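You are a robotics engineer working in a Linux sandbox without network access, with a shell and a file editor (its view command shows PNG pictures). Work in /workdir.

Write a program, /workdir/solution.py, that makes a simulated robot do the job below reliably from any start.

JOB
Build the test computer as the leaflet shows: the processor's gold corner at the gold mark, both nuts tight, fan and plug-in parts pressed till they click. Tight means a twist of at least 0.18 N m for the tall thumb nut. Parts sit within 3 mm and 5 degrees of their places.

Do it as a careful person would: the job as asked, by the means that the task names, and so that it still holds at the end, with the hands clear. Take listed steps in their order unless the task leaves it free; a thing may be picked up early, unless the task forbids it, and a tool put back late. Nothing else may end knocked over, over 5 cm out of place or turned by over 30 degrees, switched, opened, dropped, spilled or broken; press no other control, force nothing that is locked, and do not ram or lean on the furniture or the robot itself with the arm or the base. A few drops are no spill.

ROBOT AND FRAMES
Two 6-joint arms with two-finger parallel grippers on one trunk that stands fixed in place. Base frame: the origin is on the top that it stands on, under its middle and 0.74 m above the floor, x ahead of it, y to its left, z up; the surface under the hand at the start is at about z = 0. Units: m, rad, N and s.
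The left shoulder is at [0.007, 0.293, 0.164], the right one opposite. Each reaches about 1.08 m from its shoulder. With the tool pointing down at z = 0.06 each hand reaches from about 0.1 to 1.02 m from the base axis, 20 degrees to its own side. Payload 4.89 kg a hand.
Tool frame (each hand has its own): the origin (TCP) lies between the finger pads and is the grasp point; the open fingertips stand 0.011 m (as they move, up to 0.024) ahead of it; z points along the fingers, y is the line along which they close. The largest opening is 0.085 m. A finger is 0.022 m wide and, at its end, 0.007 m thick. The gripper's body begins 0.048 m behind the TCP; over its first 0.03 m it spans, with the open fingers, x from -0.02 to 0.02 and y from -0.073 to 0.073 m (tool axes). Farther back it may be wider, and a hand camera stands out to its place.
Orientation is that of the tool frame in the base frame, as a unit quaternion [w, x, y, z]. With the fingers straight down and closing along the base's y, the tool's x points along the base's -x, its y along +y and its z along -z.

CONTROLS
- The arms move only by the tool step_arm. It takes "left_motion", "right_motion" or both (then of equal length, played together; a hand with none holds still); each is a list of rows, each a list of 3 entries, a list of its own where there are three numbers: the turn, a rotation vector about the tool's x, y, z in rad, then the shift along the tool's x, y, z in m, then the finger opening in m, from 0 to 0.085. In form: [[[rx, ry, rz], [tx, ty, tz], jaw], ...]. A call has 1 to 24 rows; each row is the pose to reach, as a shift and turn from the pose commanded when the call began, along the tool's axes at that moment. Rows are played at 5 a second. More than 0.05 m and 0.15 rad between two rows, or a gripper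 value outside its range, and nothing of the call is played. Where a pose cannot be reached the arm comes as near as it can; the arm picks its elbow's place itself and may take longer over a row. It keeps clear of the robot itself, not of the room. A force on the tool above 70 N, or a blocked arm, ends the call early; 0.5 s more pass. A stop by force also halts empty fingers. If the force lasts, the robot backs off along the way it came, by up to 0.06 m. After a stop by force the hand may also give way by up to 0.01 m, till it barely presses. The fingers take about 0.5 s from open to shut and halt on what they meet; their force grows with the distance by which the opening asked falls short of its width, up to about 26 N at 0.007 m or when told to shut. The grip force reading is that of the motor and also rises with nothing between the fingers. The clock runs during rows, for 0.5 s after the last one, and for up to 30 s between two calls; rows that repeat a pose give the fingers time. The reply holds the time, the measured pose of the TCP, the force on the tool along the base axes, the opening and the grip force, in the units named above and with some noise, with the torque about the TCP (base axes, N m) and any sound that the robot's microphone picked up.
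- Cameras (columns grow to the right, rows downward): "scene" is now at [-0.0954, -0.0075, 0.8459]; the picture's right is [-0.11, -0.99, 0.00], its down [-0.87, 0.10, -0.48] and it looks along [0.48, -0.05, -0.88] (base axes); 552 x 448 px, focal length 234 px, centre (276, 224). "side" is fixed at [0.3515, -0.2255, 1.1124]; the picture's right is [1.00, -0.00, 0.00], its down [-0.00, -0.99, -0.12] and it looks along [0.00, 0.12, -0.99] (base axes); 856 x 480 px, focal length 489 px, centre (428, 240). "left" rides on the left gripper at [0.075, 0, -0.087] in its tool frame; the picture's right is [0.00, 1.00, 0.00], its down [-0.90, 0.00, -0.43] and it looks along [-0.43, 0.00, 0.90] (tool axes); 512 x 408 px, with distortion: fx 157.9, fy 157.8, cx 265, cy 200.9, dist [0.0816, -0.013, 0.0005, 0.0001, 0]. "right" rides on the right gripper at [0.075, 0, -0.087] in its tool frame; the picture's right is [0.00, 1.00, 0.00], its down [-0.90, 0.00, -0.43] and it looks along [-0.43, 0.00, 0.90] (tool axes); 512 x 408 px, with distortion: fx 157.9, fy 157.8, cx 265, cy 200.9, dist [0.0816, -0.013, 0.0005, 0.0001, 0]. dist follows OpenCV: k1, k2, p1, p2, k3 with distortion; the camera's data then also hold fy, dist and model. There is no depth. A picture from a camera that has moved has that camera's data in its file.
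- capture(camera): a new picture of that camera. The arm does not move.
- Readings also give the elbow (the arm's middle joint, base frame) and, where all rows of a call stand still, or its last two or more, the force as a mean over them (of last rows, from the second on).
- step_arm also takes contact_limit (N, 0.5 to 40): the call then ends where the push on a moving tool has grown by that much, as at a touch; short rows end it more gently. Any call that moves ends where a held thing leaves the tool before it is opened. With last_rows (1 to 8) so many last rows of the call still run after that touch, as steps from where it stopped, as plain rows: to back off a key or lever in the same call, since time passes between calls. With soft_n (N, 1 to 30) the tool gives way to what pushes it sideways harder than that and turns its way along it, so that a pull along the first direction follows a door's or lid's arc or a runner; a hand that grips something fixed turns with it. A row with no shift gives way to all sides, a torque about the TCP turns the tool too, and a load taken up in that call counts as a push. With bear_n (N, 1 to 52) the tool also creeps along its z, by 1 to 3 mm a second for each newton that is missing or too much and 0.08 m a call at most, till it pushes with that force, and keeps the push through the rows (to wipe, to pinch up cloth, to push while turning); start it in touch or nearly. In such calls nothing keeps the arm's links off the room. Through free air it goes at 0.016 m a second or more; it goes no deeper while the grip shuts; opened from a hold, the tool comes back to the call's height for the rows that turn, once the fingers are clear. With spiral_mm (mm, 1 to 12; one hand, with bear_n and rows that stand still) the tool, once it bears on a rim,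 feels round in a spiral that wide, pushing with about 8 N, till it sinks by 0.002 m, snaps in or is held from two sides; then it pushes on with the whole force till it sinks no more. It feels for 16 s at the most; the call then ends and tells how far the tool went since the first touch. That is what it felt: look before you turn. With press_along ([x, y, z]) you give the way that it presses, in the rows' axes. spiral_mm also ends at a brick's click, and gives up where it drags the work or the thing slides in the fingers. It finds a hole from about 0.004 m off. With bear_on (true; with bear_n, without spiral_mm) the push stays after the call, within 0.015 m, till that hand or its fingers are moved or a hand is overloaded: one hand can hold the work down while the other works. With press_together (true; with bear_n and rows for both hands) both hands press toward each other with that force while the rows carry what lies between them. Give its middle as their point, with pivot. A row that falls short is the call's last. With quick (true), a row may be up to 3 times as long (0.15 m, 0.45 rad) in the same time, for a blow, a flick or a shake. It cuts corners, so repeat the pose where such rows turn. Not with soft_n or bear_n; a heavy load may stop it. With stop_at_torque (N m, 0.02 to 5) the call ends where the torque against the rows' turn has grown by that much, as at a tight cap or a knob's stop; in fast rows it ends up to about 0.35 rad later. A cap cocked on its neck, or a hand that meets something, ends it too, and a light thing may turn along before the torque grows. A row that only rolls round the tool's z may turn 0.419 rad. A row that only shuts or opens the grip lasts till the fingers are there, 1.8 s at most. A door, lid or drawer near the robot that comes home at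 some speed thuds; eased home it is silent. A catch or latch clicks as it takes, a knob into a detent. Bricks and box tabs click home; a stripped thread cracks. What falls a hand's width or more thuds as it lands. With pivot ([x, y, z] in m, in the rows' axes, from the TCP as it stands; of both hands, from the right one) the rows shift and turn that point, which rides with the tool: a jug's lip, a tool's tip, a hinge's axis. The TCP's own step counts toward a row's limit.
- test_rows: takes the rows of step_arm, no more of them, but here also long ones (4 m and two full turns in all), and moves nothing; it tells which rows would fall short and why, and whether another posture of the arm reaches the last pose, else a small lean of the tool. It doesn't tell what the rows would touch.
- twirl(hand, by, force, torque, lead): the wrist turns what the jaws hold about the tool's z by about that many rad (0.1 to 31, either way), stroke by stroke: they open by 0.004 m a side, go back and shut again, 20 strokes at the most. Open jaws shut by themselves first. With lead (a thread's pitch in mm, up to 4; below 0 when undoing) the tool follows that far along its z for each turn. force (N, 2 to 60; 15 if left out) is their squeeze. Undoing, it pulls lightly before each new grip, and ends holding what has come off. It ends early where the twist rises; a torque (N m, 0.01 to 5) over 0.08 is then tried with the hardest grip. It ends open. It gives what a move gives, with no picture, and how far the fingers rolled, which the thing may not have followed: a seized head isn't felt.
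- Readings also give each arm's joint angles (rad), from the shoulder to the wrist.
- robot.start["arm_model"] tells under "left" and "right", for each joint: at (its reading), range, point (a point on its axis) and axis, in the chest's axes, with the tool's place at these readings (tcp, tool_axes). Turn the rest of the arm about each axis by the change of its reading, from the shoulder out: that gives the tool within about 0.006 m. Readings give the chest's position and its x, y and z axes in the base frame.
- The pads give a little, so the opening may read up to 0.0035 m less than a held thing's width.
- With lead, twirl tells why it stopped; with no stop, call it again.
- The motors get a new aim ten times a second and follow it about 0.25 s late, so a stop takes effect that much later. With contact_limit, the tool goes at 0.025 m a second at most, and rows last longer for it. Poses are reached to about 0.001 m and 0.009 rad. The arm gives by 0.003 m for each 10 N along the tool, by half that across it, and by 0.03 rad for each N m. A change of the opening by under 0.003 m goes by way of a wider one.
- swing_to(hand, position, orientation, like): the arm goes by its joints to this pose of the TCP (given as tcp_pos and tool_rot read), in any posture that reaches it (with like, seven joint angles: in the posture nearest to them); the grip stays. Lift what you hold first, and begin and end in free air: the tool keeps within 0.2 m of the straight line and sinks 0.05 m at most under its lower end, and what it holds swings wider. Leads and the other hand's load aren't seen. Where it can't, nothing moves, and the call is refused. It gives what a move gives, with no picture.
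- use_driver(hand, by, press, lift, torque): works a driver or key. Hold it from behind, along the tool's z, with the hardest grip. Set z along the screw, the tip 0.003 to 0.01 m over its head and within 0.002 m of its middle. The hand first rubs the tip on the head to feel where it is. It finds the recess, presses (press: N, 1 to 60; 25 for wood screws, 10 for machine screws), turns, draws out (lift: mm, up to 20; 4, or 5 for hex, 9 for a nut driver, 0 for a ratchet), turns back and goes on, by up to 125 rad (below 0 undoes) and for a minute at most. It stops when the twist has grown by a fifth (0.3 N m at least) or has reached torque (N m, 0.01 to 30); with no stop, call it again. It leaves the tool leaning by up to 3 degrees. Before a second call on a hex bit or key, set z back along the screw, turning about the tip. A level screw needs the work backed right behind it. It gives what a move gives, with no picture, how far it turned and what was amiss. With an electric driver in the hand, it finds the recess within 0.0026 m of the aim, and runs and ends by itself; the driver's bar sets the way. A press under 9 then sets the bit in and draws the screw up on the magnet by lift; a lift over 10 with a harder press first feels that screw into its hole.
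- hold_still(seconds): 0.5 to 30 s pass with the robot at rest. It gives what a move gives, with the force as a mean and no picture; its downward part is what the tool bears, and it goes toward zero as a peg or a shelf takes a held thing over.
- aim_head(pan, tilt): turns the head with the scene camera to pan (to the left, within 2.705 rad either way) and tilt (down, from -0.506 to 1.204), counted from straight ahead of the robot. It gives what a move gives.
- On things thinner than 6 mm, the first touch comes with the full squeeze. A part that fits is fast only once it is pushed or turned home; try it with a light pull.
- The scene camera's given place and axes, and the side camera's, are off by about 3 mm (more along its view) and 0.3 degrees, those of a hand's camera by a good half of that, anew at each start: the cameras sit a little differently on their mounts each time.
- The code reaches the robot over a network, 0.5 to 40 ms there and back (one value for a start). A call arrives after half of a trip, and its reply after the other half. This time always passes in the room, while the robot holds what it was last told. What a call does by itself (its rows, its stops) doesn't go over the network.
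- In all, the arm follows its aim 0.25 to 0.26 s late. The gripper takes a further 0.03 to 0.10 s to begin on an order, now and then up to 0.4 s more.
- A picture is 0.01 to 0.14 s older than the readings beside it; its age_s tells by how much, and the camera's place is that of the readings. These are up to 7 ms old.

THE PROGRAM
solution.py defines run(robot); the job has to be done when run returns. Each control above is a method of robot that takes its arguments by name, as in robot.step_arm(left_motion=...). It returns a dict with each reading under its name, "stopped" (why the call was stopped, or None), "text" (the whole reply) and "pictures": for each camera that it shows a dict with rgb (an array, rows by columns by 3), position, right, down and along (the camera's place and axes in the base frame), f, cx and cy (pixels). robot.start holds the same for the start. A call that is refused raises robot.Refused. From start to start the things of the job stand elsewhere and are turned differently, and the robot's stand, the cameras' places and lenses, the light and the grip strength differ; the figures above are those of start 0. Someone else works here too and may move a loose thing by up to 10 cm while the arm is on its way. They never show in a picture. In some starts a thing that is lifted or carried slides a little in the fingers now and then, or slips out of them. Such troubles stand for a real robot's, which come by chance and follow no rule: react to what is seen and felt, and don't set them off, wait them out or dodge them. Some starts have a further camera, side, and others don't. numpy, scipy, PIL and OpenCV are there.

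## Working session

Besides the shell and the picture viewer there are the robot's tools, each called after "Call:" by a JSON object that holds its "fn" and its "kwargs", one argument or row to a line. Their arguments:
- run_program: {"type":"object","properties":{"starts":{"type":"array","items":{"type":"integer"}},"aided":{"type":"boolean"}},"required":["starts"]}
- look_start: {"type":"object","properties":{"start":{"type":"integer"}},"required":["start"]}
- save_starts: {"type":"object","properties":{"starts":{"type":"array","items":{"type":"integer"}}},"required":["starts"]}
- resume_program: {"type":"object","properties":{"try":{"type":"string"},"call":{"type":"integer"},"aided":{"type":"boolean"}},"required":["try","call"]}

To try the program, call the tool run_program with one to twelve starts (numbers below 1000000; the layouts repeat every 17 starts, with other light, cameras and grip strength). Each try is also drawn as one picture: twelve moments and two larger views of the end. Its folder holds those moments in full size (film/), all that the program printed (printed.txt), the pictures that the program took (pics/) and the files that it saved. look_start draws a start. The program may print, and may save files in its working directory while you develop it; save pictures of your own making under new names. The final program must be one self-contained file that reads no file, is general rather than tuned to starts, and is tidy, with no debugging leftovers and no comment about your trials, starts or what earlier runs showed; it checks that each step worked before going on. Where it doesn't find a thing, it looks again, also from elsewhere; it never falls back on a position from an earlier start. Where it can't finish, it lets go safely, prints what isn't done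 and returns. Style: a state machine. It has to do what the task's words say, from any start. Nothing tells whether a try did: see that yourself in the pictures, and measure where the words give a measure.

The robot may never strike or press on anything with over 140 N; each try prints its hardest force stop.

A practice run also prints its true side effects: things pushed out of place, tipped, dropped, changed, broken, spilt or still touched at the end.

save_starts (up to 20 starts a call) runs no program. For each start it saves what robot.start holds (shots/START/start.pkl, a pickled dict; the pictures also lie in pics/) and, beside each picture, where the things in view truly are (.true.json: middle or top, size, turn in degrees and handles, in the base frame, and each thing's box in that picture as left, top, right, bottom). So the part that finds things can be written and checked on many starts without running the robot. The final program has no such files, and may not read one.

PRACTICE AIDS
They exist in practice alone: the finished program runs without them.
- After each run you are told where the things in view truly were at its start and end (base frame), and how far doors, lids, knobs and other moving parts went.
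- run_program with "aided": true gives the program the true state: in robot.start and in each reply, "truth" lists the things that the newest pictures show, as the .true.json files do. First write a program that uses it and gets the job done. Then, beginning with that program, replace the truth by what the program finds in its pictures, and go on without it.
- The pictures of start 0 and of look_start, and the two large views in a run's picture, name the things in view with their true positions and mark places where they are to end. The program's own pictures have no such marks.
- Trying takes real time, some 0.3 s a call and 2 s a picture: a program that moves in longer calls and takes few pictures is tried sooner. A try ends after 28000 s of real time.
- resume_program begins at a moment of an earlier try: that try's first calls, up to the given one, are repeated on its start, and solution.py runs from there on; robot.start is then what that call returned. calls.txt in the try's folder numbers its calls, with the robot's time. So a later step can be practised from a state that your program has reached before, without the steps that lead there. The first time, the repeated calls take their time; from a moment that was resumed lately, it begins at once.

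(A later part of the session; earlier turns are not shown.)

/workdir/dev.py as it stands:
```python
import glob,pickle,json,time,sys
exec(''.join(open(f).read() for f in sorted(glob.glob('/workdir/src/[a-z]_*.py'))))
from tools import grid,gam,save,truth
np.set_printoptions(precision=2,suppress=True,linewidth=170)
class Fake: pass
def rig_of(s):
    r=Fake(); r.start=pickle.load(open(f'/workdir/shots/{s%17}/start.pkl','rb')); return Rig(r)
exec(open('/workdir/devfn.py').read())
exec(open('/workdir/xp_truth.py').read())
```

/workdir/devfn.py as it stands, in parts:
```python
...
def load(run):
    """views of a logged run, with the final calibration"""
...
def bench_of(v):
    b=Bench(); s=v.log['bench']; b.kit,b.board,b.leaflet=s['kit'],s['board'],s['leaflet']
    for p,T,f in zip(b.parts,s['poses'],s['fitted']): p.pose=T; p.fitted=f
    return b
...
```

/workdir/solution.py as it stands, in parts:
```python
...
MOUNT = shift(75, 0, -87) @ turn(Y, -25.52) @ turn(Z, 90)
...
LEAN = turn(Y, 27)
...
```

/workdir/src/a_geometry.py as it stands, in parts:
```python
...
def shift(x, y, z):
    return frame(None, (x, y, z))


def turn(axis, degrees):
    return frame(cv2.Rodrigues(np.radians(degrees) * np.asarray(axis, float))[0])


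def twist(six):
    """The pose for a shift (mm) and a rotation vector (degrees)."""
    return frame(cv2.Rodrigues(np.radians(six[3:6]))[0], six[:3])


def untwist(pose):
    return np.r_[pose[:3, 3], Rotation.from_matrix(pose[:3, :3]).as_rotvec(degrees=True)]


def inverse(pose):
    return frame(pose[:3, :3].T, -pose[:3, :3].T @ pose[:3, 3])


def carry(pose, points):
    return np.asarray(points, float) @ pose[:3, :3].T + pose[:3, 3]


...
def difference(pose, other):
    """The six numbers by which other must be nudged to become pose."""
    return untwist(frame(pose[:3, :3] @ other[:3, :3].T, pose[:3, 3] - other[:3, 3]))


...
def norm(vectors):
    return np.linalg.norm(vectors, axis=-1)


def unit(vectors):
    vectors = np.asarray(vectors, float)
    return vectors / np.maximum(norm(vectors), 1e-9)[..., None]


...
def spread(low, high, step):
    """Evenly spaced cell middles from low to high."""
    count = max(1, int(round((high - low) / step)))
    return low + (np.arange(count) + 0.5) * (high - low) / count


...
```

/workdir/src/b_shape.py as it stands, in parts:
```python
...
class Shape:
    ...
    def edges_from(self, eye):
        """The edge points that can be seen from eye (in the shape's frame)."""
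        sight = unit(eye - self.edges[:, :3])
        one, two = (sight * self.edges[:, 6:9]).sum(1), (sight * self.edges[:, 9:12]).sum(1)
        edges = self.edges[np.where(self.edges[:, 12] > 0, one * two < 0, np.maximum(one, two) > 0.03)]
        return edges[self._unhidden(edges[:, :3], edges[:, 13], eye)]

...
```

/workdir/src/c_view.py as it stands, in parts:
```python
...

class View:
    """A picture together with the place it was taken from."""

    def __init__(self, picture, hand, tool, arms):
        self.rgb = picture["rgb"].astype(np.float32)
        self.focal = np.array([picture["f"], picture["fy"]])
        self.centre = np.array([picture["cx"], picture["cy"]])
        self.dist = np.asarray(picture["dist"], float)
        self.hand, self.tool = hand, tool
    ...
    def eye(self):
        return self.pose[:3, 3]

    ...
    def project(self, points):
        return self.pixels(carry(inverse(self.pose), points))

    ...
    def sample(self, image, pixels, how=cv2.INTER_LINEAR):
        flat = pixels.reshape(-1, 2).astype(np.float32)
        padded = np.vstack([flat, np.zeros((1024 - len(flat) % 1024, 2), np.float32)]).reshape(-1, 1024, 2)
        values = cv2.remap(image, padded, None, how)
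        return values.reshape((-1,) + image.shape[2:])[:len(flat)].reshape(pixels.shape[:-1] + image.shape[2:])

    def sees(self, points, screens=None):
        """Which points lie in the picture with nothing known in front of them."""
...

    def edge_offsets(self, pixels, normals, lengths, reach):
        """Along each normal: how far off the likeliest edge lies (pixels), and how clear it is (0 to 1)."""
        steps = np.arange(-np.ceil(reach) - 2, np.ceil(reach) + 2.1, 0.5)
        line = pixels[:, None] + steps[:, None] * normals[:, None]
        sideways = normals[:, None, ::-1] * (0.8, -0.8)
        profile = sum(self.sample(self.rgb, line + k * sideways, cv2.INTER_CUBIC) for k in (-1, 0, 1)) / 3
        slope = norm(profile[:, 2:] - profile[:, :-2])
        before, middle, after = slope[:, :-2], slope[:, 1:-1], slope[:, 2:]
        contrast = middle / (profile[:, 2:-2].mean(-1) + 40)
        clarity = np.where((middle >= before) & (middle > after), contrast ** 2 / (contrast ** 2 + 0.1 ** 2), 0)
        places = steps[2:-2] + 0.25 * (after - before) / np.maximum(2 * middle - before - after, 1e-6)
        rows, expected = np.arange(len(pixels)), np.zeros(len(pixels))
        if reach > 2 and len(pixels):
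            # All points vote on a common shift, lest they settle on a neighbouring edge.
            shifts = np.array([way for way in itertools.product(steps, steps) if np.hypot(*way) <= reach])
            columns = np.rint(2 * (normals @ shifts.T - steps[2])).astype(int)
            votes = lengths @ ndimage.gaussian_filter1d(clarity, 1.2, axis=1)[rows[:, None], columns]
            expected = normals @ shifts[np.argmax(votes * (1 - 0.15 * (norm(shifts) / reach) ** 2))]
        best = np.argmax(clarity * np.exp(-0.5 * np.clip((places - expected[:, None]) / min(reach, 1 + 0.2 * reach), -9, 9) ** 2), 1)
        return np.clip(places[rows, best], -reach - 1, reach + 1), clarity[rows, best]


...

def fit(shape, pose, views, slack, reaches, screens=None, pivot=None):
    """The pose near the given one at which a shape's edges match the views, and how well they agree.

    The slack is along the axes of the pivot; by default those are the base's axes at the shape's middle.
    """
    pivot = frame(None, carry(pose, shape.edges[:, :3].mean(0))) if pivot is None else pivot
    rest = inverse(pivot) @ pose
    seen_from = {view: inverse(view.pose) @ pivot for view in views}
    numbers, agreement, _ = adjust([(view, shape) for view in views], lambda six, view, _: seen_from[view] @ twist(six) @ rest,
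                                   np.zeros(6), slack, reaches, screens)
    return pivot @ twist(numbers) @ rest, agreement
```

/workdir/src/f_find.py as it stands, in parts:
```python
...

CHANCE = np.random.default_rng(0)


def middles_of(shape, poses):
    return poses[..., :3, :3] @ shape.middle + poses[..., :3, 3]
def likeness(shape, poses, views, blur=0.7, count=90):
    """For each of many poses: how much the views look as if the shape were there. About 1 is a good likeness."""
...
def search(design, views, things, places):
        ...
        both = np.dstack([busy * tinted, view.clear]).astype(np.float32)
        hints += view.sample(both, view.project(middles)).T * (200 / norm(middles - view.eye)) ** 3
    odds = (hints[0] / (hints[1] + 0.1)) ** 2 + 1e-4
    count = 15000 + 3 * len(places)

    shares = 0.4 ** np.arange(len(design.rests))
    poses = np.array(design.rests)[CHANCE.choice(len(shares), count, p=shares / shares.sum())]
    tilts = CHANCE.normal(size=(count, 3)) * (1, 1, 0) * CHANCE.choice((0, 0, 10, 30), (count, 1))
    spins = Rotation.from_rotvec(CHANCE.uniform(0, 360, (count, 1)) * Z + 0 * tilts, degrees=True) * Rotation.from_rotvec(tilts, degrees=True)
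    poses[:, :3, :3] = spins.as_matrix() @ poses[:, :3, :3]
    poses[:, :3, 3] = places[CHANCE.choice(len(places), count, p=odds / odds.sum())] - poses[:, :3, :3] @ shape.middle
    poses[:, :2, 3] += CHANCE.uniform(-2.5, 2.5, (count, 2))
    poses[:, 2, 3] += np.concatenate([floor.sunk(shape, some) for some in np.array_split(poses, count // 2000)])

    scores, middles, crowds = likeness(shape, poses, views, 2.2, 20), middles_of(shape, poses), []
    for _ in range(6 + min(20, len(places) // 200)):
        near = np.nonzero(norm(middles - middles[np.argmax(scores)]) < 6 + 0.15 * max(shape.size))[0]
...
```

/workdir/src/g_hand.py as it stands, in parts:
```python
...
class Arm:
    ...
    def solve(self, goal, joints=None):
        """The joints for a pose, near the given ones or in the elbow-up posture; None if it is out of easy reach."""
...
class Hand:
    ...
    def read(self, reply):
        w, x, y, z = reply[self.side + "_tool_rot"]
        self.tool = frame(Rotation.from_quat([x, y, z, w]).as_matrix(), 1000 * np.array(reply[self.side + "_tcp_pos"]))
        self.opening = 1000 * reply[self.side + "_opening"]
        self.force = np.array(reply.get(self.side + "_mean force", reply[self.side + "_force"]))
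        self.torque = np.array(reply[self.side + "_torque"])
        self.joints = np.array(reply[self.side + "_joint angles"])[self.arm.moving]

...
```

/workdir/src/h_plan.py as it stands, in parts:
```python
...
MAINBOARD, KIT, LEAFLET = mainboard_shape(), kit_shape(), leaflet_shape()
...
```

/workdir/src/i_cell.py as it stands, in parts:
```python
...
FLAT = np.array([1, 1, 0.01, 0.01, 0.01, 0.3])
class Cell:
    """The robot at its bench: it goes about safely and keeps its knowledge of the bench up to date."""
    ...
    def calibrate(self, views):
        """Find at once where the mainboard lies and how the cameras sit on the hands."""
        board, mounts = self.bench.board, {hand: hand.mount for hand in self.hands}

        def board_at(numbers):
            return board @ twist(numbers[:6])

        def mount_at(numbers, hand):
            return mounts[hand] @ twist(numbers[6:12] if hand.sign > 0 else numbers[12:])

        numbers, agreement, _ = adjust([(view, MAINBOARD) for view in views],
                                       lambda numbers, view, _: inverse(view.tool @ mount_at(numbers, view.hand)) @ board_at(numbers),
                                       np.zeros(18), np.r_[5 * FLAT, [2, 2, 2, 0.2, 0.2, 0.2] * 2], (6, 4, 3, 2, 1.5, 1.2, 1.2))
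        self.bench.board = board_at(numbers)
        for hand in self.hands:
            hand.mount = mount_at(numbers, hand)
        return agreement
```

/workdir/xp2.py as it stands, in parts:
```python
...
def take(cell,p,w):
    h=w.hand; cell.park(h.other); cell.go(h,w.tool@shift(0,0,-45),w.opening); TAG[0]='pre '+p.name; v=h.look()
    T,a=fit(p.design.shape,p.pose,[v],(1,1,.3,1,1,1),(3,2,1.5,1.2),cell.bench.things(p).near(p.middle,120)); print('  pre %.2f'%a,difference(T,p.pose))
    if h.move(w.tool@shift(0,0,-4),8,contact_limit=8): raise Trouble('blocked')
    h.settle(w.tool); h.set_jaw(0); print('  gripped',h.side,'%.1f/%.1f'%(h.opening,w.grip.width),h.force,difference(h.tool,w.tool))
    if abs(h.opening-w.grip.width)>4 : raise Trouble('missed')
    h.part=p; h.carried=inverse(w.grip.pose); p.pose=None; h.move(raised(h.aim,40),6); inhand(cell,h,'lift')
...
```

```bash
cd /workdir && export OMP_NUM_THREADS=1 OPENBLAS_NUM_THREADS=1 && cp -r src src_ctx3 && python3 - <<'EOF'
s=open('src/c_view.py').read()
i=s.index('    def edge_offsets'); j=s.index('def fit(')
new='''    def edges_across(self, pixels, normals, reach):
        """At half-pixel steps along each normal: how clear an edge lies there (0 to 1), and where exactly."""
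        steps = np.arange(-np.ceil(reach) - 2, np.ceil(reach) + 2.1, 0.5)
        line = pixels[:, None] + steps[:, None] * normals[:, None]
        sideways = normals[:, None, ::-1] * (0.8, -0.8)
        profile = sum(self.sample(self.rgb, line + k * sideways, cv2.INTER_CUBIC) for k in (-1, 0, 1)) / 3
        slope = norm(profile[:, 2:] - profile[:, :-2])
        before, middle, after = slope[:, :-2], slope[:, 1:-1], slope[:, 2:]
        contrast = middle / (profile[:, 2:-2].mean(-1) + 40)
        peaks = (middle >= before) & (middle > after)
        places = steps[2:-2] + peaks * 0.25 * (after - before) / np.maximum(2 * middle - before - after, 1e-6)
        return peaks * contrast ** 2 / (contrast ** 2 + 0.1 ** 2), places


def trace(view, shape, pose, reach, screens=None):
    """The visible edge points of a shape, their pixels, normals and lengths, and the picture's edges near them."""
    edges = shape.edges_from(carry(inverse(pose), view.eye))
    edges = edges[view.sees(carry(pose, edges[:, :3]), screens) & (edges[:, 15] > 0)]
    pixels = view.project(carry(pose, edges[:, :3]))
    along = view.project(carry(pose, edges[:, :3] + edges[:, 3:6])) - pixels
    normals = unit(along)[:, ::-1] * (1, -1)
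    return edges[:, :3], pixels, normals, edges[:, 14] * norm(along), *view.edges_across(pixels, normals, reach)


def consensus(clarity, slopes, lengths, numbers, slack, reach):
    """The change of the numbers for which most points land on an edge, lest each settle on a neighbouring one."""
    some = np.searchsorted(np.cumsum(lengths), spread(0, 1, 1 / min(len(lengths), 80 * len(numbers))) * lengths.sum())
    clarity, slopes = np.pad(clarity[some], ((0, 0), (2, 2))), slopes[some]
    scatter = np.linalg.cholesky(np.linalg.inv(slopes.T @ slopes / len(some) / reach ** 2 + np.diag(1 / slack ** 2)))
    width, crowd = clarity.shape[1], np.zeros((1, len(numbers)))
    for scale, blur in zip(np.geomspace(1.2, 0.25, 4 + len(numbers)), np.geomspace(1.8, 1.2, 4 + len(numbers))):
        steps = CHANCE.normal(size=(400, len(numbers))) * (CHANCE.random((400, len(numbers))) < 4 / len(numbers))
        crowd = np.r_[crowd, np.resize(crowd, steps.shape) + scale * CHANCE.uniform(0.2, 1, (400, 1)) * steps @ scatter.T]
        cells = np.clip(2 * crowd @ slopes.T + width / 2, 0, width - 1).astype(int) + width * np.arange(len(some))
        votes = 2.5 * blur * ndimage.gaussian_filter1d(clarity, blur, axis=1).take(cells).mean(1)
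        crowd = crowd[np.argsort(0.008 * norm((numbers + crowd) / slack) ** 2 - votes)[:20]]
    return crowd[0]


def adjust(sightings, local_pose, slack, reaches, screens=None):
    """Find the numbers for which the shapes' edges lie on the pictures' edges.

    sightings: pairs of a view and a shape; local_pose(numbers, view, shape): the shape in the camera's frame;
    slack: how far each number is expected to lie from zero; reaches: how many pixels to search in each round.
    Returns the numbers and the share of the edges that agree.
    """
    numbers, slack, agreement = np.zeros(len(slack)), np.asarray(slack, float), 0.0
    for reach in reaches:
        traces = [trace(view, shape, view.pose @ local_pose(numbers, view, shape), reach, screens) for view, shape in sightings]
        lengths, clarity, places = (np.concatenate([one[k] for one in traces]) for k in (3, 4, 5))
        if len(lengths) < 5:
            return numbers, 0.0
        slopes = np.array([np.concatenate([((view.pixels(carry(local_pose(step, view, shape), points)) - pixels) * normals).sum(1)
                                           for (view, shape), (points, pixels, normals, *_) in zip(sightings, traces)])
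                           for step in numbers + 0.02 * np.eye(len(numbers))]).T / 0.02
        change = consensus(clarity, slopes, lengths, numbers, slack, reach) if reach > 2 else np.zeros(len(numbers))
        for width in (1.2, 0.8, 0.55, 0.45):
            errors = places - (slopes @ change)[:, None]
            nearest = np.arange(len(places)), np.argmax(clarity * np.exp(-0.5 * (errors / 1.2) ** 2), 1)
            weights = lengths * clarity[nearest] / (1 + (errors[nearest] / width) ** 2) ** 2
            normal = slopes.T @ (slopes * weights[:, None]) + np.diag(1 / slack ** 2)
            change = np.linalg.solve(normal, slopes.T @ (places[nearest] * weights) - numbers / slack ** 2)
        numbers += change
        agreement = np.average(clarity[nearest] * np.exp(-0.5 * (errors[nearest] / 0.7) ** 2), weights=lengths)
    return numbers, agreement


'''
s=s[:i]+new+s[j:]
s=s.replace('''    numbers, agreement, _ = adjust([(view, shape) for view in views], lambda six, view, _: seen_from[view] @ twist(six) @ rest,
                                   np.zeros(6), slack, reaches, screens)''','''    numbers, agreement = adjust([(view, shape) for view in views], lambda six, view, _: seen_from[view] @ twist(six) @ rest,
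                                slack, reaches, screens)''')
s=s.replace('class View:','CHANCE = np.random.default_rng(0)\n\n\nclass View:')
open('src/c_view.py','w').write(s)
s=open('src/f_find.py').read().replace('CHANCE = np.random.default_rng(0)\n\n\n','').replace(' + 0 * tilts','')
open('src/f_find.py','w').write(s)
s=open('src/i_cell.py').read()
s=s.replace('numbers, agreement, _ = adjust','numbers, agreement = adjust').replace('np.zeros(18), np.r_[5 * FLAT, [2, 2, 2, 0.2, 0.2, 0.2] * 2], (6, 4, 3, 2, 1.5, 1.2, 1.2)','np.r_[3 * FLAT, [2, 2, 2, 0.2, 0.2, 0.2] * 2], (6, 5, 4, 3, 2, 1.5)')
open('src/i_cell.py','w').write(s)
EOF
cat > r2.py <<'EOF'
from dev import *
rng=np.random.default_rng(1)
for s in (0,2,5,6,7,10,11,13,14,15):
    V,rig,d=load(f'006_start{s}'); b=bench_of(V[3]); 
    for h in rig.hands: h.mount=MOUNT
    t=time.time(); out=[]
    for v in [v for v in V if v.tag=='board']:
        out.append('/'.join('%.2f'%fit(MAINBOARD,b.kit@twist(rng.normal(size=6)*(2,2,0,0,0,.5)),[v],(3,3,3,.3,.3,.7),(6,4,2,1.5))[1] for k in range(3)))
    print(s,*out,'%.2fs'%((time.time()-t)/18))
    c=Fake(); c.hands=rig.hands; c.bench=b
    for k in range(3):
        for h in rig.hands: h.mount=MOUNT
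        b.board=b.kit@twist(rng.normal(size=6)*(2,2,0,0,0,.7)); t=time.time()
        W=[v for v in V if v.tag in ('board','survey','first')]
        a=Cell.calibrate(c,W); print('   ',len(W),'%.2f'%a,untwist(inverse(c.bench.kit)@c.bench.board)[[0,1,5]],*[untwist(inverse(MOUNT)@h.mount) for h in c.hands],'%.1f'%(time.time()-t))
EOF
python3 r2.py
```

```text
0 0.85/0.85/0.85 0.86/0.86/0.69 0.80/0.80/0.80 0.78/0.78/0.78 0.83/0.83/0.83 0.80/0.80/0.80 0.22s
    18 0.78 [ 0.13 -0.15  0.04] [ 1.39  1.33 -0.1  -0.15  0.06  0.04] [ 0.48  2.26 -1.3  -0.19  0.23 -0.01] 5.6
    18 0.78 [ 0.13 -0.15  0.04] [ 1.39  1.33 -0.1  -0.15  0.06  0.04] [ 0.48  2.26 -1.3  -0.19  0.23 -0.01] 4.4
    18 0.69 [-1.05 -1.44  0.06] [ 0.04  0.28 -0.61 -0.17  0.08  0.05] [-0.86  1.22 -1.86 -0.16  0.28 -0.  ] 4.3
2 0.82/0.82/0.82 0.84/0.84/0.84 0.74/0.74/0.74 0.78/0.78/0.78 0.82/0.82/0.82 0.80/0.80/0.80 0.17s
    18 0.76 [ 0.02  0.03 -0.03] [ 1.05  0.11  0.72  0.06 -0.01  0.22] [-0.2   1.29 -0.05 -0.17  0.16 -0.02] 5.6
    18 0.76 [ 0.02  0.03 -0.03] [ 1.05  0.11  0.72  0.06 -0.01  0.22] [-0.2   1.29 -0.05 -0.17  0.16 -0.02] 5.7
    18 0.76 [ 0.02  0.03 -0.03] [ 1.05  0.11  0.72  0.06 -0.01  0.22] [-0.19  1.29 -0.05 -0.17  0.16 -0.02] 5.1
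5 0.83/0.83/0.83 0.84/0.84/0.84 0.77/0.77/0.77 0.78/0.78/0.78 0.81/0.81/0.81 0.79/0.79/0.79 0.20s
    18 0.77 [ 0.2   0.05 -0.04] [ 1.15 -1.27 -1.21 -0.02  0.23 -0.05] [ 0.42 -0.98  0.93  0.12  0.13 -0.03] 4.7
    18 0.67 [ 1.41 -1.18 -0.09] [ 0.04 -0.24 -0.71 -0.04  0.2  -0.04] [-0.65 -2.24  0.41  0.09  0.1  -0.  ] 4.9
    18 0.77 [ 0.2   0.05 -0.04] [ 1.15 -1.27 -1.21 -0.02  0.23 -0.05] [ 0.42 -0.98  0.93  0.12  0.13 -0.03] 4.7
6 0.72/0.72/0.72 0.73/0.73/0.73 0.62/0.62/0.62 0.73/0.73/0.73 0.79/0.79/0.80 0.78/0.78/0.78 0.18s
    18 0.68 [ 0.17 -0.06  0.01] [ 0.76 -1.25 -3.9  -0.33 -0.01 -0.08] [-2.61  0.64 -0.02  0.1   0.03 -0.03] 4.5
    18 0.68 [ 0.17 -0.06  0.01] [ 0.76 -1.25 -3.9  -0.33 -0.01 -0.08] [-2.61  0.64 -0.02  0.1   0.03 -0.04] 4.7
    18 0.68 [ 0.17 -0.06  0.01] [ 0.76 -1.26 -3.91 -0.34 -0.01 -0.08] [-2.61  0.64 -0.02  0.1   0.03 -0.03] 4.5
7 0.83/0.83/0.83 0.84/0.84/0.84 0.75/0.75/0.75 0.84/0.84/0.84 0.86/0.86/0.86 0.85/0.85/0.85 0.18s
    18 0.76 [ 0.12 -0.08 -0.02] [ 0.47 -0.83 -1.74 -0.17  0.01  0.14] [-1.94  3.23  2.75  0.07 -0.04  0.03] 4.5
    18 0.76 [ 0.1  -0.07 -0.02] [ 0.49 -0.83 -1.74 -0.17  0.01  0.14] [-1.92  3.29  2.79  0.08 -0.04  0.03] 4.3
    18 0.76 [ 0.12 -0.07 -0.02] [ 0.48 -0.83 -1.73 -0.17  0.01  0.14] [-1.92  3.23  2.74  0.07 -0.04  0.03] 4.4
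10 0.83/0.83/0.83 0.85/0.85/0.85 0.77/0.77/0.77 0.74/0.74/0.74 0.80/0.80/0.80 0.76/0.76/0.76 0.17s
    18 0.74 [ 0.03 -0.06 -0.01] [ 1.64 -1.93  1.98 -0.06 -0.01 -0.09] [ 0.93  0.66  0.13 -0.07  0.01  0.08] 4.6
    18 0.74 [ 0.03 -0.06 -0.01] [ 1.64 -1.93  1.98 -0.06 -0.01 -0.09] [ 0.93  0.66  0.13 -0.07  0.01  0.08] 4.9
    18 0.74 [ 0.03 -0.06 -0.01] [ 1.64 -1.93  1.98 -0.06 -0.01 -0.09] [ 0.93  0.66  0.13 -0.07  0.01  0.08] 4.6
11 0.81/0.81/0.81 0.83/0.83/0.83 0.75/0.75/0.75 0.80/0.80/0.80 0.82/0.82/0.82 0.79/0.79/0.79 0.17s
    18 0.77 [0.1  0.02 0.06] [-1.08  0.66  1.11  0.14  0.07  0.11] [ 0.08 -2.84  1.63 -0.18  0.07 -0.02] 4.4
    18 0.77 [0.1  0.02 0.06] [-1.08  0.66  1.11  0.14  0.07  0.11] [ 0.08 -2.84  1.63 -0.18  0.07 -0.02] 4.4
    18 0.77 [0.1  0.02 0.06] [-1.08  0.66  1.11  0.14  0.07  0.11] [ 0.08 -2.84  1.63 -0.18  0.07 -0.02] 5.0
13 0.84/0.84/0.84 0.85/0.85/0.85 0.77/0.77/0.77 0.83/0.83/0.83 0.86/0.86/0.86 0.83/0.83/0.83 0.17s
    18 0.80 [ 0.09 -0.07  0.02] [-0.1  -0.5  -0.   -0.01  0.14  0.05] [ 0.72  1.62 -1.63 -0.14  0.13  0.16] 4.5
    18 0.80 [ 0.09 -0.07  0.02] [-0.1  -0.5  -0.   -0.01  0.14  0.05] [ 0.72  1.62 -1.63 -0.14  0.13  0.16] 4.5
    18 0.80 [ 0.09 -0.07  0.02] [-0.1  -0.5  -0.   -0.01  0.14  0.05] [ 0.72  1.62 -1.63 -0.14  0.13  0.16] 4.7
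14 0.75/0.75/0.75 0.77/0.77/0.77 0.68/0.68/0.68 0.69/0.69/0.69 0.76/0.76/0.76 0.74/0.74/0.74 0.17s
    18 0.69 [ 0.2  -0.09  0.04] [2.09 2.01 0.68 0.1  0.06 0.01] [ 2.06  0.3   1.62  0.09  0.03 -0.01] 4.8
    18 0.69 [ 0.2  -0.09  0.04] [2.09 2.01 0.68 0.1  0.06 0.01] [ 2.06  0.3   1.62  0.09  0.03 -0.01] 4.6
    18 0.69 [ 0.2  -0.09  0.04] [2.09 2.01 0.69 0.1  0.06 0.01] [ 2.06  0.3   1.62  0.09  0.03 -0.01] 4.8
15 0.80/0.80/0.80 0.84/0.84/0.84 0.75/0.75/0.75 0.83/0.83/0.83 0.86/0.86/0.86 0.84/0.84/0.84 0.18s
    18 0.78 [-0.01 -0.05  0.01] [-0.91 -0.72 -0.46 -0.15  0.14 -0.04] [ 0.94  0.1  -2.25 -0.06  0.2  -0.08] 5.1
    18 0.78 [-0.01 -0.06  0.01] [-0.91 -0.72 -0.46 -0.15  0.14 -0.04] [ 0.94  0.1  -2.25 -0.06  0.2  -0.08] 4.7
    18 0.78 [-0.01 -0.06  0.01] [-0.91 -0.72 -0.46 -0.15  0.14 -0.04] [ 0.94  0.1  -2.25 -0.06  0.2  -0.08] 4.3
```

```bash
cd /workdir && grep -h "moved\|TROUBLE" runs/006_start*/printed.txt; grep -n "heard\|twirl\|stroke\|probe" runs/006_start0/printed.txt | cut -c1-520 | head -50; grep -h "stopped" runs/006_start0/printed.txt | cut -c1-400| head -8
```

```text
network card TROUBLE missed
10:  probe 7/6.7/2[-6.0, 1.0] 6/6.8/4[-7.0, 1.0] 5/6.5/8[-6.0, 2.0] 4/6.2/8[-8.0, 2.0]
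21:  probe 1/1.8/1[1.0, -6.0] 0/1.9/1[0.0, -5.0] -1/1.4/4[2.0, -4.0] -2/1.3/6[2.0, -3.0] -3/0.8/7[2.0, -6.0] -4/-0.1/6[2.0, -6.0] -5/-0.2/8[1.0, -5.0] -6/-0.7/9[1.0, -6.0]
32:  probe 18/18.5/-0[3.0, -5.0] 17/18.4/3[2.0, -5.0] 16/18.3/5[1.0, -6.0] 15/18.3/5[1.0, -5.0] 14/18.5/8[0.0, -7.0] 13/18.1/10[-0.0, -7.0]
43:  probe 9/9.0/0 8/8.7/3 7/8.6/5 6/8.6/5 5/8.5/8 4/8.4/10
45:  stroke None [-0.1  0.2  0.1] [0.02, -0.01, -0.03] [-0.6  0.1  8.6]
46:  stroke None [ 0.6  0.  -0.2] [0.01, 0.04, -0.04] [-0.4  0.6  7.4]
47:  stroke None [ 0.4 -0.2 -1. ] [-0.02, -0.01, -0.03] [-1.3 -0.1  6.7]
48:  stroke None [ 0.2  0.3 -0.6] [-0.03, -0.03, 0.0] [-0.9  0.6  5.5]
49:  stroke None [-0.8  0.8 -0.5] [0.0, -0.03, 0.02] [-0.7  0.6  5.2]
51:  #214 twirl t 294.9 [367.4  -7.2 100.5] F [-0.2 -0.1 -0.3] T [-0.01, 0.0, 0.0] open 0.0 ['fingers rolled: 0.0', 'strokes: 0', 'stopped: the jaws are shut, and hold nothing'] 
61:  probe 5/4.9/-0 4/4.8/2[-3.0, -2.0] 3/4.8/4 2/4.7/7 1/4.6/7 -0/4.5/9
63:  stroke None [ 0.8 -4.5 -0.7] [-0.05, -0.02, 0.02] [-0.  -0.5  3.6]
64:  stroke None [ 1.1 -3.7  0.1] [0.02, -0.02, 0.03] [-0.2 -0.1  2.8]
65:  stroke None [ 0.3 -3.9  0.2] [-0.03, -0.01, 0.03] [ 0.1 -0.2  1.7]
66:  stroke None [-2.6 -2.6  0. ] [0.02, -0.04, 0.0] [-0.2 -0.2  1. ]
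67:  stroke None [ 0.5 -4.3 -0.7] [0.0, -0.09, 0.02] [-0.2 -0.2  0.3]
69:  #274 twirl t 440.2 [ 365.1 -103.3   91.9] F [ 0.2  0.1 -0.3] T [0.01, 0.01, 0.0] open 38.1 ['fingers rolled: 8.395', 'strokes: 5', 'stopped: the twist at the wrist rose to the torque asked for'] 
79:  #322 step_arm t 505.8 [364.8 -54.1  99. ] F [-7.4  2.  11.8] T [-0.11, 0.09, 0.13] open 50.0 ['heard: snap'] {'heard': 'snap'}
80:  probe 9/8.5/-0 8/8.5/-0 7/7.1/1 6/6.7/2 5/6.7/2[-1.0, -3.0] 4/6.6/6[-4.0, 0.0] 3/6.6/7 2/6.5/10 -0/5.9/13[-3.0, -2.0] -2/4.5/15[-3.0, -2.0] -4/-0.0/11[-6.0, 2.0] -6/-1.6/12[-7.0, 2.0] -8/-1.7/15[-7.0, 1.0] -10/-2.1/20[-8.0, 5.0] -12/-2.7/22[-8.0, 5.0] -14/-4.8/21[-8.0, 4.0] -16/-7.6/20[-8.0, 1.0] -18/-9.4/22[-8.0, 4.0] -20/-11.5/22[-8.0, 2.0] -22/-12.0/24[-9.0, 3.0] -24/-12.4/29[-10.0, 3.0]
81:  #332 step_arm t 519.2 [365.6 -55.2  88.8] F [-4.3 -2.1  3.2] T [-0.06, 0.08, 0.07] open 50.0 ['heard: pop'] {'heard': 'pop'}
93:  probe 6/6.6/-0 5/6.4/2 4/6.4/3 3/6.4/8 1/6.4/14 -1/6.4/17[-4.0, -2.0] -3/6.3/22 -5/5.8/26 -7/3.8/25 -9/1.7/25 -11/-0.6/25 -13/-2.4/25 -15/-4.3/25 -17/-6.2/25 -19/-8.7/25 -21/-10.1/25 -23/-13.0/25 -25/-14.6/26
105:  probe 9/9.1/-0 8/8.1/-1 7/7.2/0 6/6.9/2 5/6.7/3 4/6.3/6 3/6.2/9 1/6.2/15 -1/5.9/20[-4.0, -1.0] -3/5.6/25[-5.0, -1.0] -5/4.9/25 -7/2.7/25[-3.0, -2.0] -9/0.4/26 -11/-1.1/26 -13/-2.9/25 -15/-5.2/25 -17/-7.0/25 -19/-10.1/25 -21/-11.7/26 -23/-13.5/25
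117:  probe 5/5.8/0 4/5.3/4 3/4.9/4 2/4.8/5 1/4.7/8 0/4.7/13 -2/4.7/16 -4/4.5/22[-3.0, -0.0] -6/3.5/25[-4.0, 0.0] -8/1.4/25 -10/-0.5/25 -12/-2.3/25 -14/-4.3/25 -16/-6.5/25 -18/-8.4/25 -20/-10.1/25 -22/-12.2/25 -24/-14.4/25
129:  probe 8/8.2/1 7/8.0/3 6/6.0/1 5/5.5/2 4/5.3/3 3/5.0/5 2/4.9/9 -0/4.5/14 -2/4.1/17[-3.0, 0.0] -4/3.9/22[-3.0, -1.0] -6/3.1/24[-3.0, -0.0] -8/-4.6/18 -10/-5.0/13 -12/-5.1/18[-2.0, 4.0] -14/-5.4/24[-3.0, 2.0] -16/-6.2/25[-3.0, 3.0] -18/-8.1/25[-3.0, 1.0] -20/-9.7/25 -22/-12.1/25[0.0, 3.0] -24/-13.6/25[-0.0, 3.0]
146:  #590 step_arm t 841.9 [ 271.  -109.5   78.5] F [-2.4  2.   2.9] T [0.02, 0.04, 0.0] open 16.4 ['heard: snap'] {'heard': 'snap'}
149:  probe 12/11.9/0 11/11.3/0 10/10.1/0 9/9.2/0 8/8.2/1 7/8.0/2 6/7.9/6 5/7.9/8 4/7.9/9 2/7.6/13 -0/6.5/15 -2/5.5/18[1.0, 5.0] -4/3.6/19[2.0, 7.0] -6/0.1/16[3.0, 8.0] -8/-1.7/15[0.0, 8.0] -10/-2.9/17[0.0, 10.0] -12/-4.9/18[-0.0, 11.0] -14/-6.3/20[0.0, 12.0] -16/-8.9/19[-0.0, 12.0] -18/-9.4/21[2.0, 13.0] -20/-9.3/26[-2.0, 10.0] -22/-9.3/35[-3.0, 8.0] -24/-9.4/40[-4.0, 7.0]
161:  probe 11/11.1/1 10/11.0/3 9/10.8/5 8/10.6/6 7/9.7/6 6/8.3/6 5/8.3/9 3/8.2/15 1/8.3/17 -1/8.1/22[-4.0, -4.0] -3/7.0/24 -5/4.1/25 -7/2.3/24[-4.0, 1.0] -9/1.5/25 -11/-0.8/25 -13/-2.4/25 -15/-5.5/24 -17/-7.5/24 -19/-8.8/24 -21/-10.7/23 -23/-12.7/25
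173:  probe 22/22.7/0[0.0, -5.0] 21/22.6/3[-1.0, -3.0] 20/22.2/3[-1.0, -4.0] 19/21.6/6[-2.0, -5.0] 18/21.5/5[-1.0, -4.0] 17/21.1/7[-0.0, -5.0] 16/21.0/8[-1.0, -4.0] 15/20.9/10[-1.0, -4.0] 13/20.8/16[-3.0, -3.0] 11/19.9/20[-3.0, -3.0] 9/18.3/20[-3.0, -3.0] 7/16.6/20[-3.0, -5.0] 5/14.1/20[-4.0, -3.0] 3/12.5/20[-3.0, -3.0] 1/10.0/20[-3.0, -3.0] -1/8.4/20[-4.0, -3.0] -3/6.0/20[-4.0, -4.0] -5/3.6/19[-4.0, -3.0] -7/1.7/20[-4.0, -3.0] -9/0.2/19[-4.0, -4.0] -11/-1.7/19[-4.0, -5.0] -13/-4.7/19[-4.0, -5.0] -15/-5.3/19[-3.0, 
176:  #748 step_arm t 1044.7 [367.   33.  158.4] F [-0.7 -0.4 -0.2] T [0.01, 0.02, -0.01] open 18.3 ['heard: thud'] {'heard': 'thud'}
  #73 step_arm t 94.1 [366.2 -56.9  50.8] F [-0.8  0.9  0.2] T [-0.06, 0.0, 0.02] open 37.8 ["stopped in row 4 (left hand): the force on the tool changed by as much as was asked; the commanded pose now lies on the row's line, as far along as the tool got"] 
  guarded stopped in row 4 (left hand): the force on the tool changed by as much as was asked; the commanded pose now lies on the row's line, as far along as the tool got [-1.1 -0.1  6.5  0.1 -0.1 -0.1] [-0.8  0.9  0.2]
  #103 step_arm t 130.8 [363.6 -56.7  56.9] F [ 0.4 -1.5 -0.2] T [-0.03, 0.01, 0.01] open 37.4 ["stopped in row 4 (left hand): the force on the tool changed by as much as was asked; the commanded pose now lies on the row's line, as far along as the tool got"] 
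  guarded stopped in row 4 (left hand): the force on the tool changed by as much as was asked; the commanded pose now lies on the row's line, as far along as the tool got [ 1.  -1.1  1.  -0.  -0.1  0.2] [ 0.4 -1.5 -0.2]
  #148 step_arm t 192.5 [365.9 -55.7  85.4] F [-0.5 -3.6  1.3] T [-0.02, 0.02, 0.03] open 50.0 ["stopped in row 2 (right hand): the force on the tool changed by as much as was asked; the commanded pose now lies on the row's line, as far along as the tool got"] 
  guarded stopped in row 2 (right hand): the force on the tool changed by as much as was asked; the commanded pose now lies on the row's line, as far along as the tool got [ 0.2 -0.1 18.4 -0.1  0.1  0.3] [-0.5 -3.6  1.3]
  #181 step_arm t 233.7 [368.8  -8.3 105.5] F [0.  0.4 0.7] T [0.0, 0.0, -0.01] open 25.8 ["stopped in row 5 (left hand): the force on the tool changed by as much as was asked; the commanded pose now lies on the row's line, as far along as the tool got"] 
  guarded stopped in row 5 (left hand): the force on the tool changed by as much as was asked; the commanded pose now lies on the row's line, as far along as the tool got [ 0.7 -0.7  9.  -0.   0.3  0. ] [0.  0.4 0.7]
```

```bash
cd /workdir && export OMP_NUM_THREADS=1 OPENBLAS_NUM_THREADS=1 && cat > r3.py <<'EOF'
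from dev import *
for s in (0,2,5,6,7,10,11,13,14,15):
    V,rig,d=load(f'006_start{s}'); b=bench_of(V[3]); 
    for h in rig.hands: h.mount=MOUNT
    W=[v for v in V if v.tag=='first']; t=time.time()
    P=np.array([shift(x,y,0)@turn(Z,a) for x in range(150,500,8) for y in range(-240,241,8) for a in range(-24,25,6)])
    sc=likeness(MAINBOARD,P,W,2.2,120); o=np.argsort(-sc)
    T2,a=fit(MAINBOARD,P[o[0]],W,(5,5,.01,.01,.01,3),(5,3,2,1.5))
    print(s,'%.2f'%sc[o[0]],'%.2f'%a,difference(T2,b.kit)[[0,1,5]],'%.1fs'%(time.time()-t),end=' | ');t=time.time()
    P=np.array([T2@shift(x,y,0)@turn(Z,a)@LEAN for x in range(170,350,6) for y in range(-180,181,6) for a in range(-12,13,3)])
    sc=likeness(LEAFLET,P,W,2.2,120); o=np.argsort(-sc); L=P[o[0]]@inverse(LEAN)
    T3,a=fit(LEAFLET,P[o[0]],W,(5,5,.01,.01,.01,3),(5,3,2,1.5),None,L)
    print('%.2f'%sc[o[0]],difference(L,b.leaflet)[[0,1,5]],'%.2f'%a,difference(T3@inverse(LEAN),b.leaflet)[[0,1,5]],'%.1fs'%(time.time()-t))
EOF
python3 r3.py
```

```text
0 0.93 0.71 [-2.15 -1.97  0.13] 4.1s | 0.73 [-1.74 -1.17  1.13] 0.80 [-1.52 -2.53  0.03] 0.7s
2 0.84 0.62 [ 1.26 -2.15  0.25] 2.1s | 1.02 [ 4.76 -3.05  0.25] 0.63 [ 1.15 -1.14  0.34] 0.9s
5 0.86 0.69 [ 1.62 -2.38 -0.19] 1.9s | 1.13 [ 3.04 -3.77  0.81] 0.71 [ 4.92 -1.67 -0.18] 0.8s
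6 0.89 0.57 [-0.62  2.22  0.2 ] 2.0s | 0.72 [-1.12  1.68 -0.8 ] 0.76 [1.99 0.19 0.27] 0.8s
7 0.75 0.65 [0.28 2.6  0.41] 1.9s | 0.73 [-0.76  5.38  0.41] 0.68 [ 2.81 -0.49  0.79] 0.9s
10 0.80 0.68 [-0.5  -2.86  0.17] 1.7s | 1.03 [-0.84 -4.76  1.17] 0.68 [ 4.26 -1.79  0.11] 0.7s
11 0.85 0.73 [ 0.78 -0.34 -0.01] 1.9s | 0.96 [5.27 0.91 0.99] 0.78 [ 6.51 -1.13  0.46] 0.8s
13 0.86 0.71 [-0.41 -2.26  0.35] 1.7s | 0.68 [ 4.22 -2.02 -0.65] 0.72 [ 3.22 -2.2  -0.35] 0.8s
14 0.93 0.60 [-0.63 -2.64 -0.4 ] 1.7s | 1.07 [ 0.02  1.27 -1.4 ] 0.70 [ 2.79 -2.37 -0.27] 0.8s
15 0.85 0.71 [ 0.14 -0.24 -0.13] 1.9s | 0.79 [-0.4   0.27 -0.13] 0.83 [ 3.84 -2.11 -0.47] 0.8s
```

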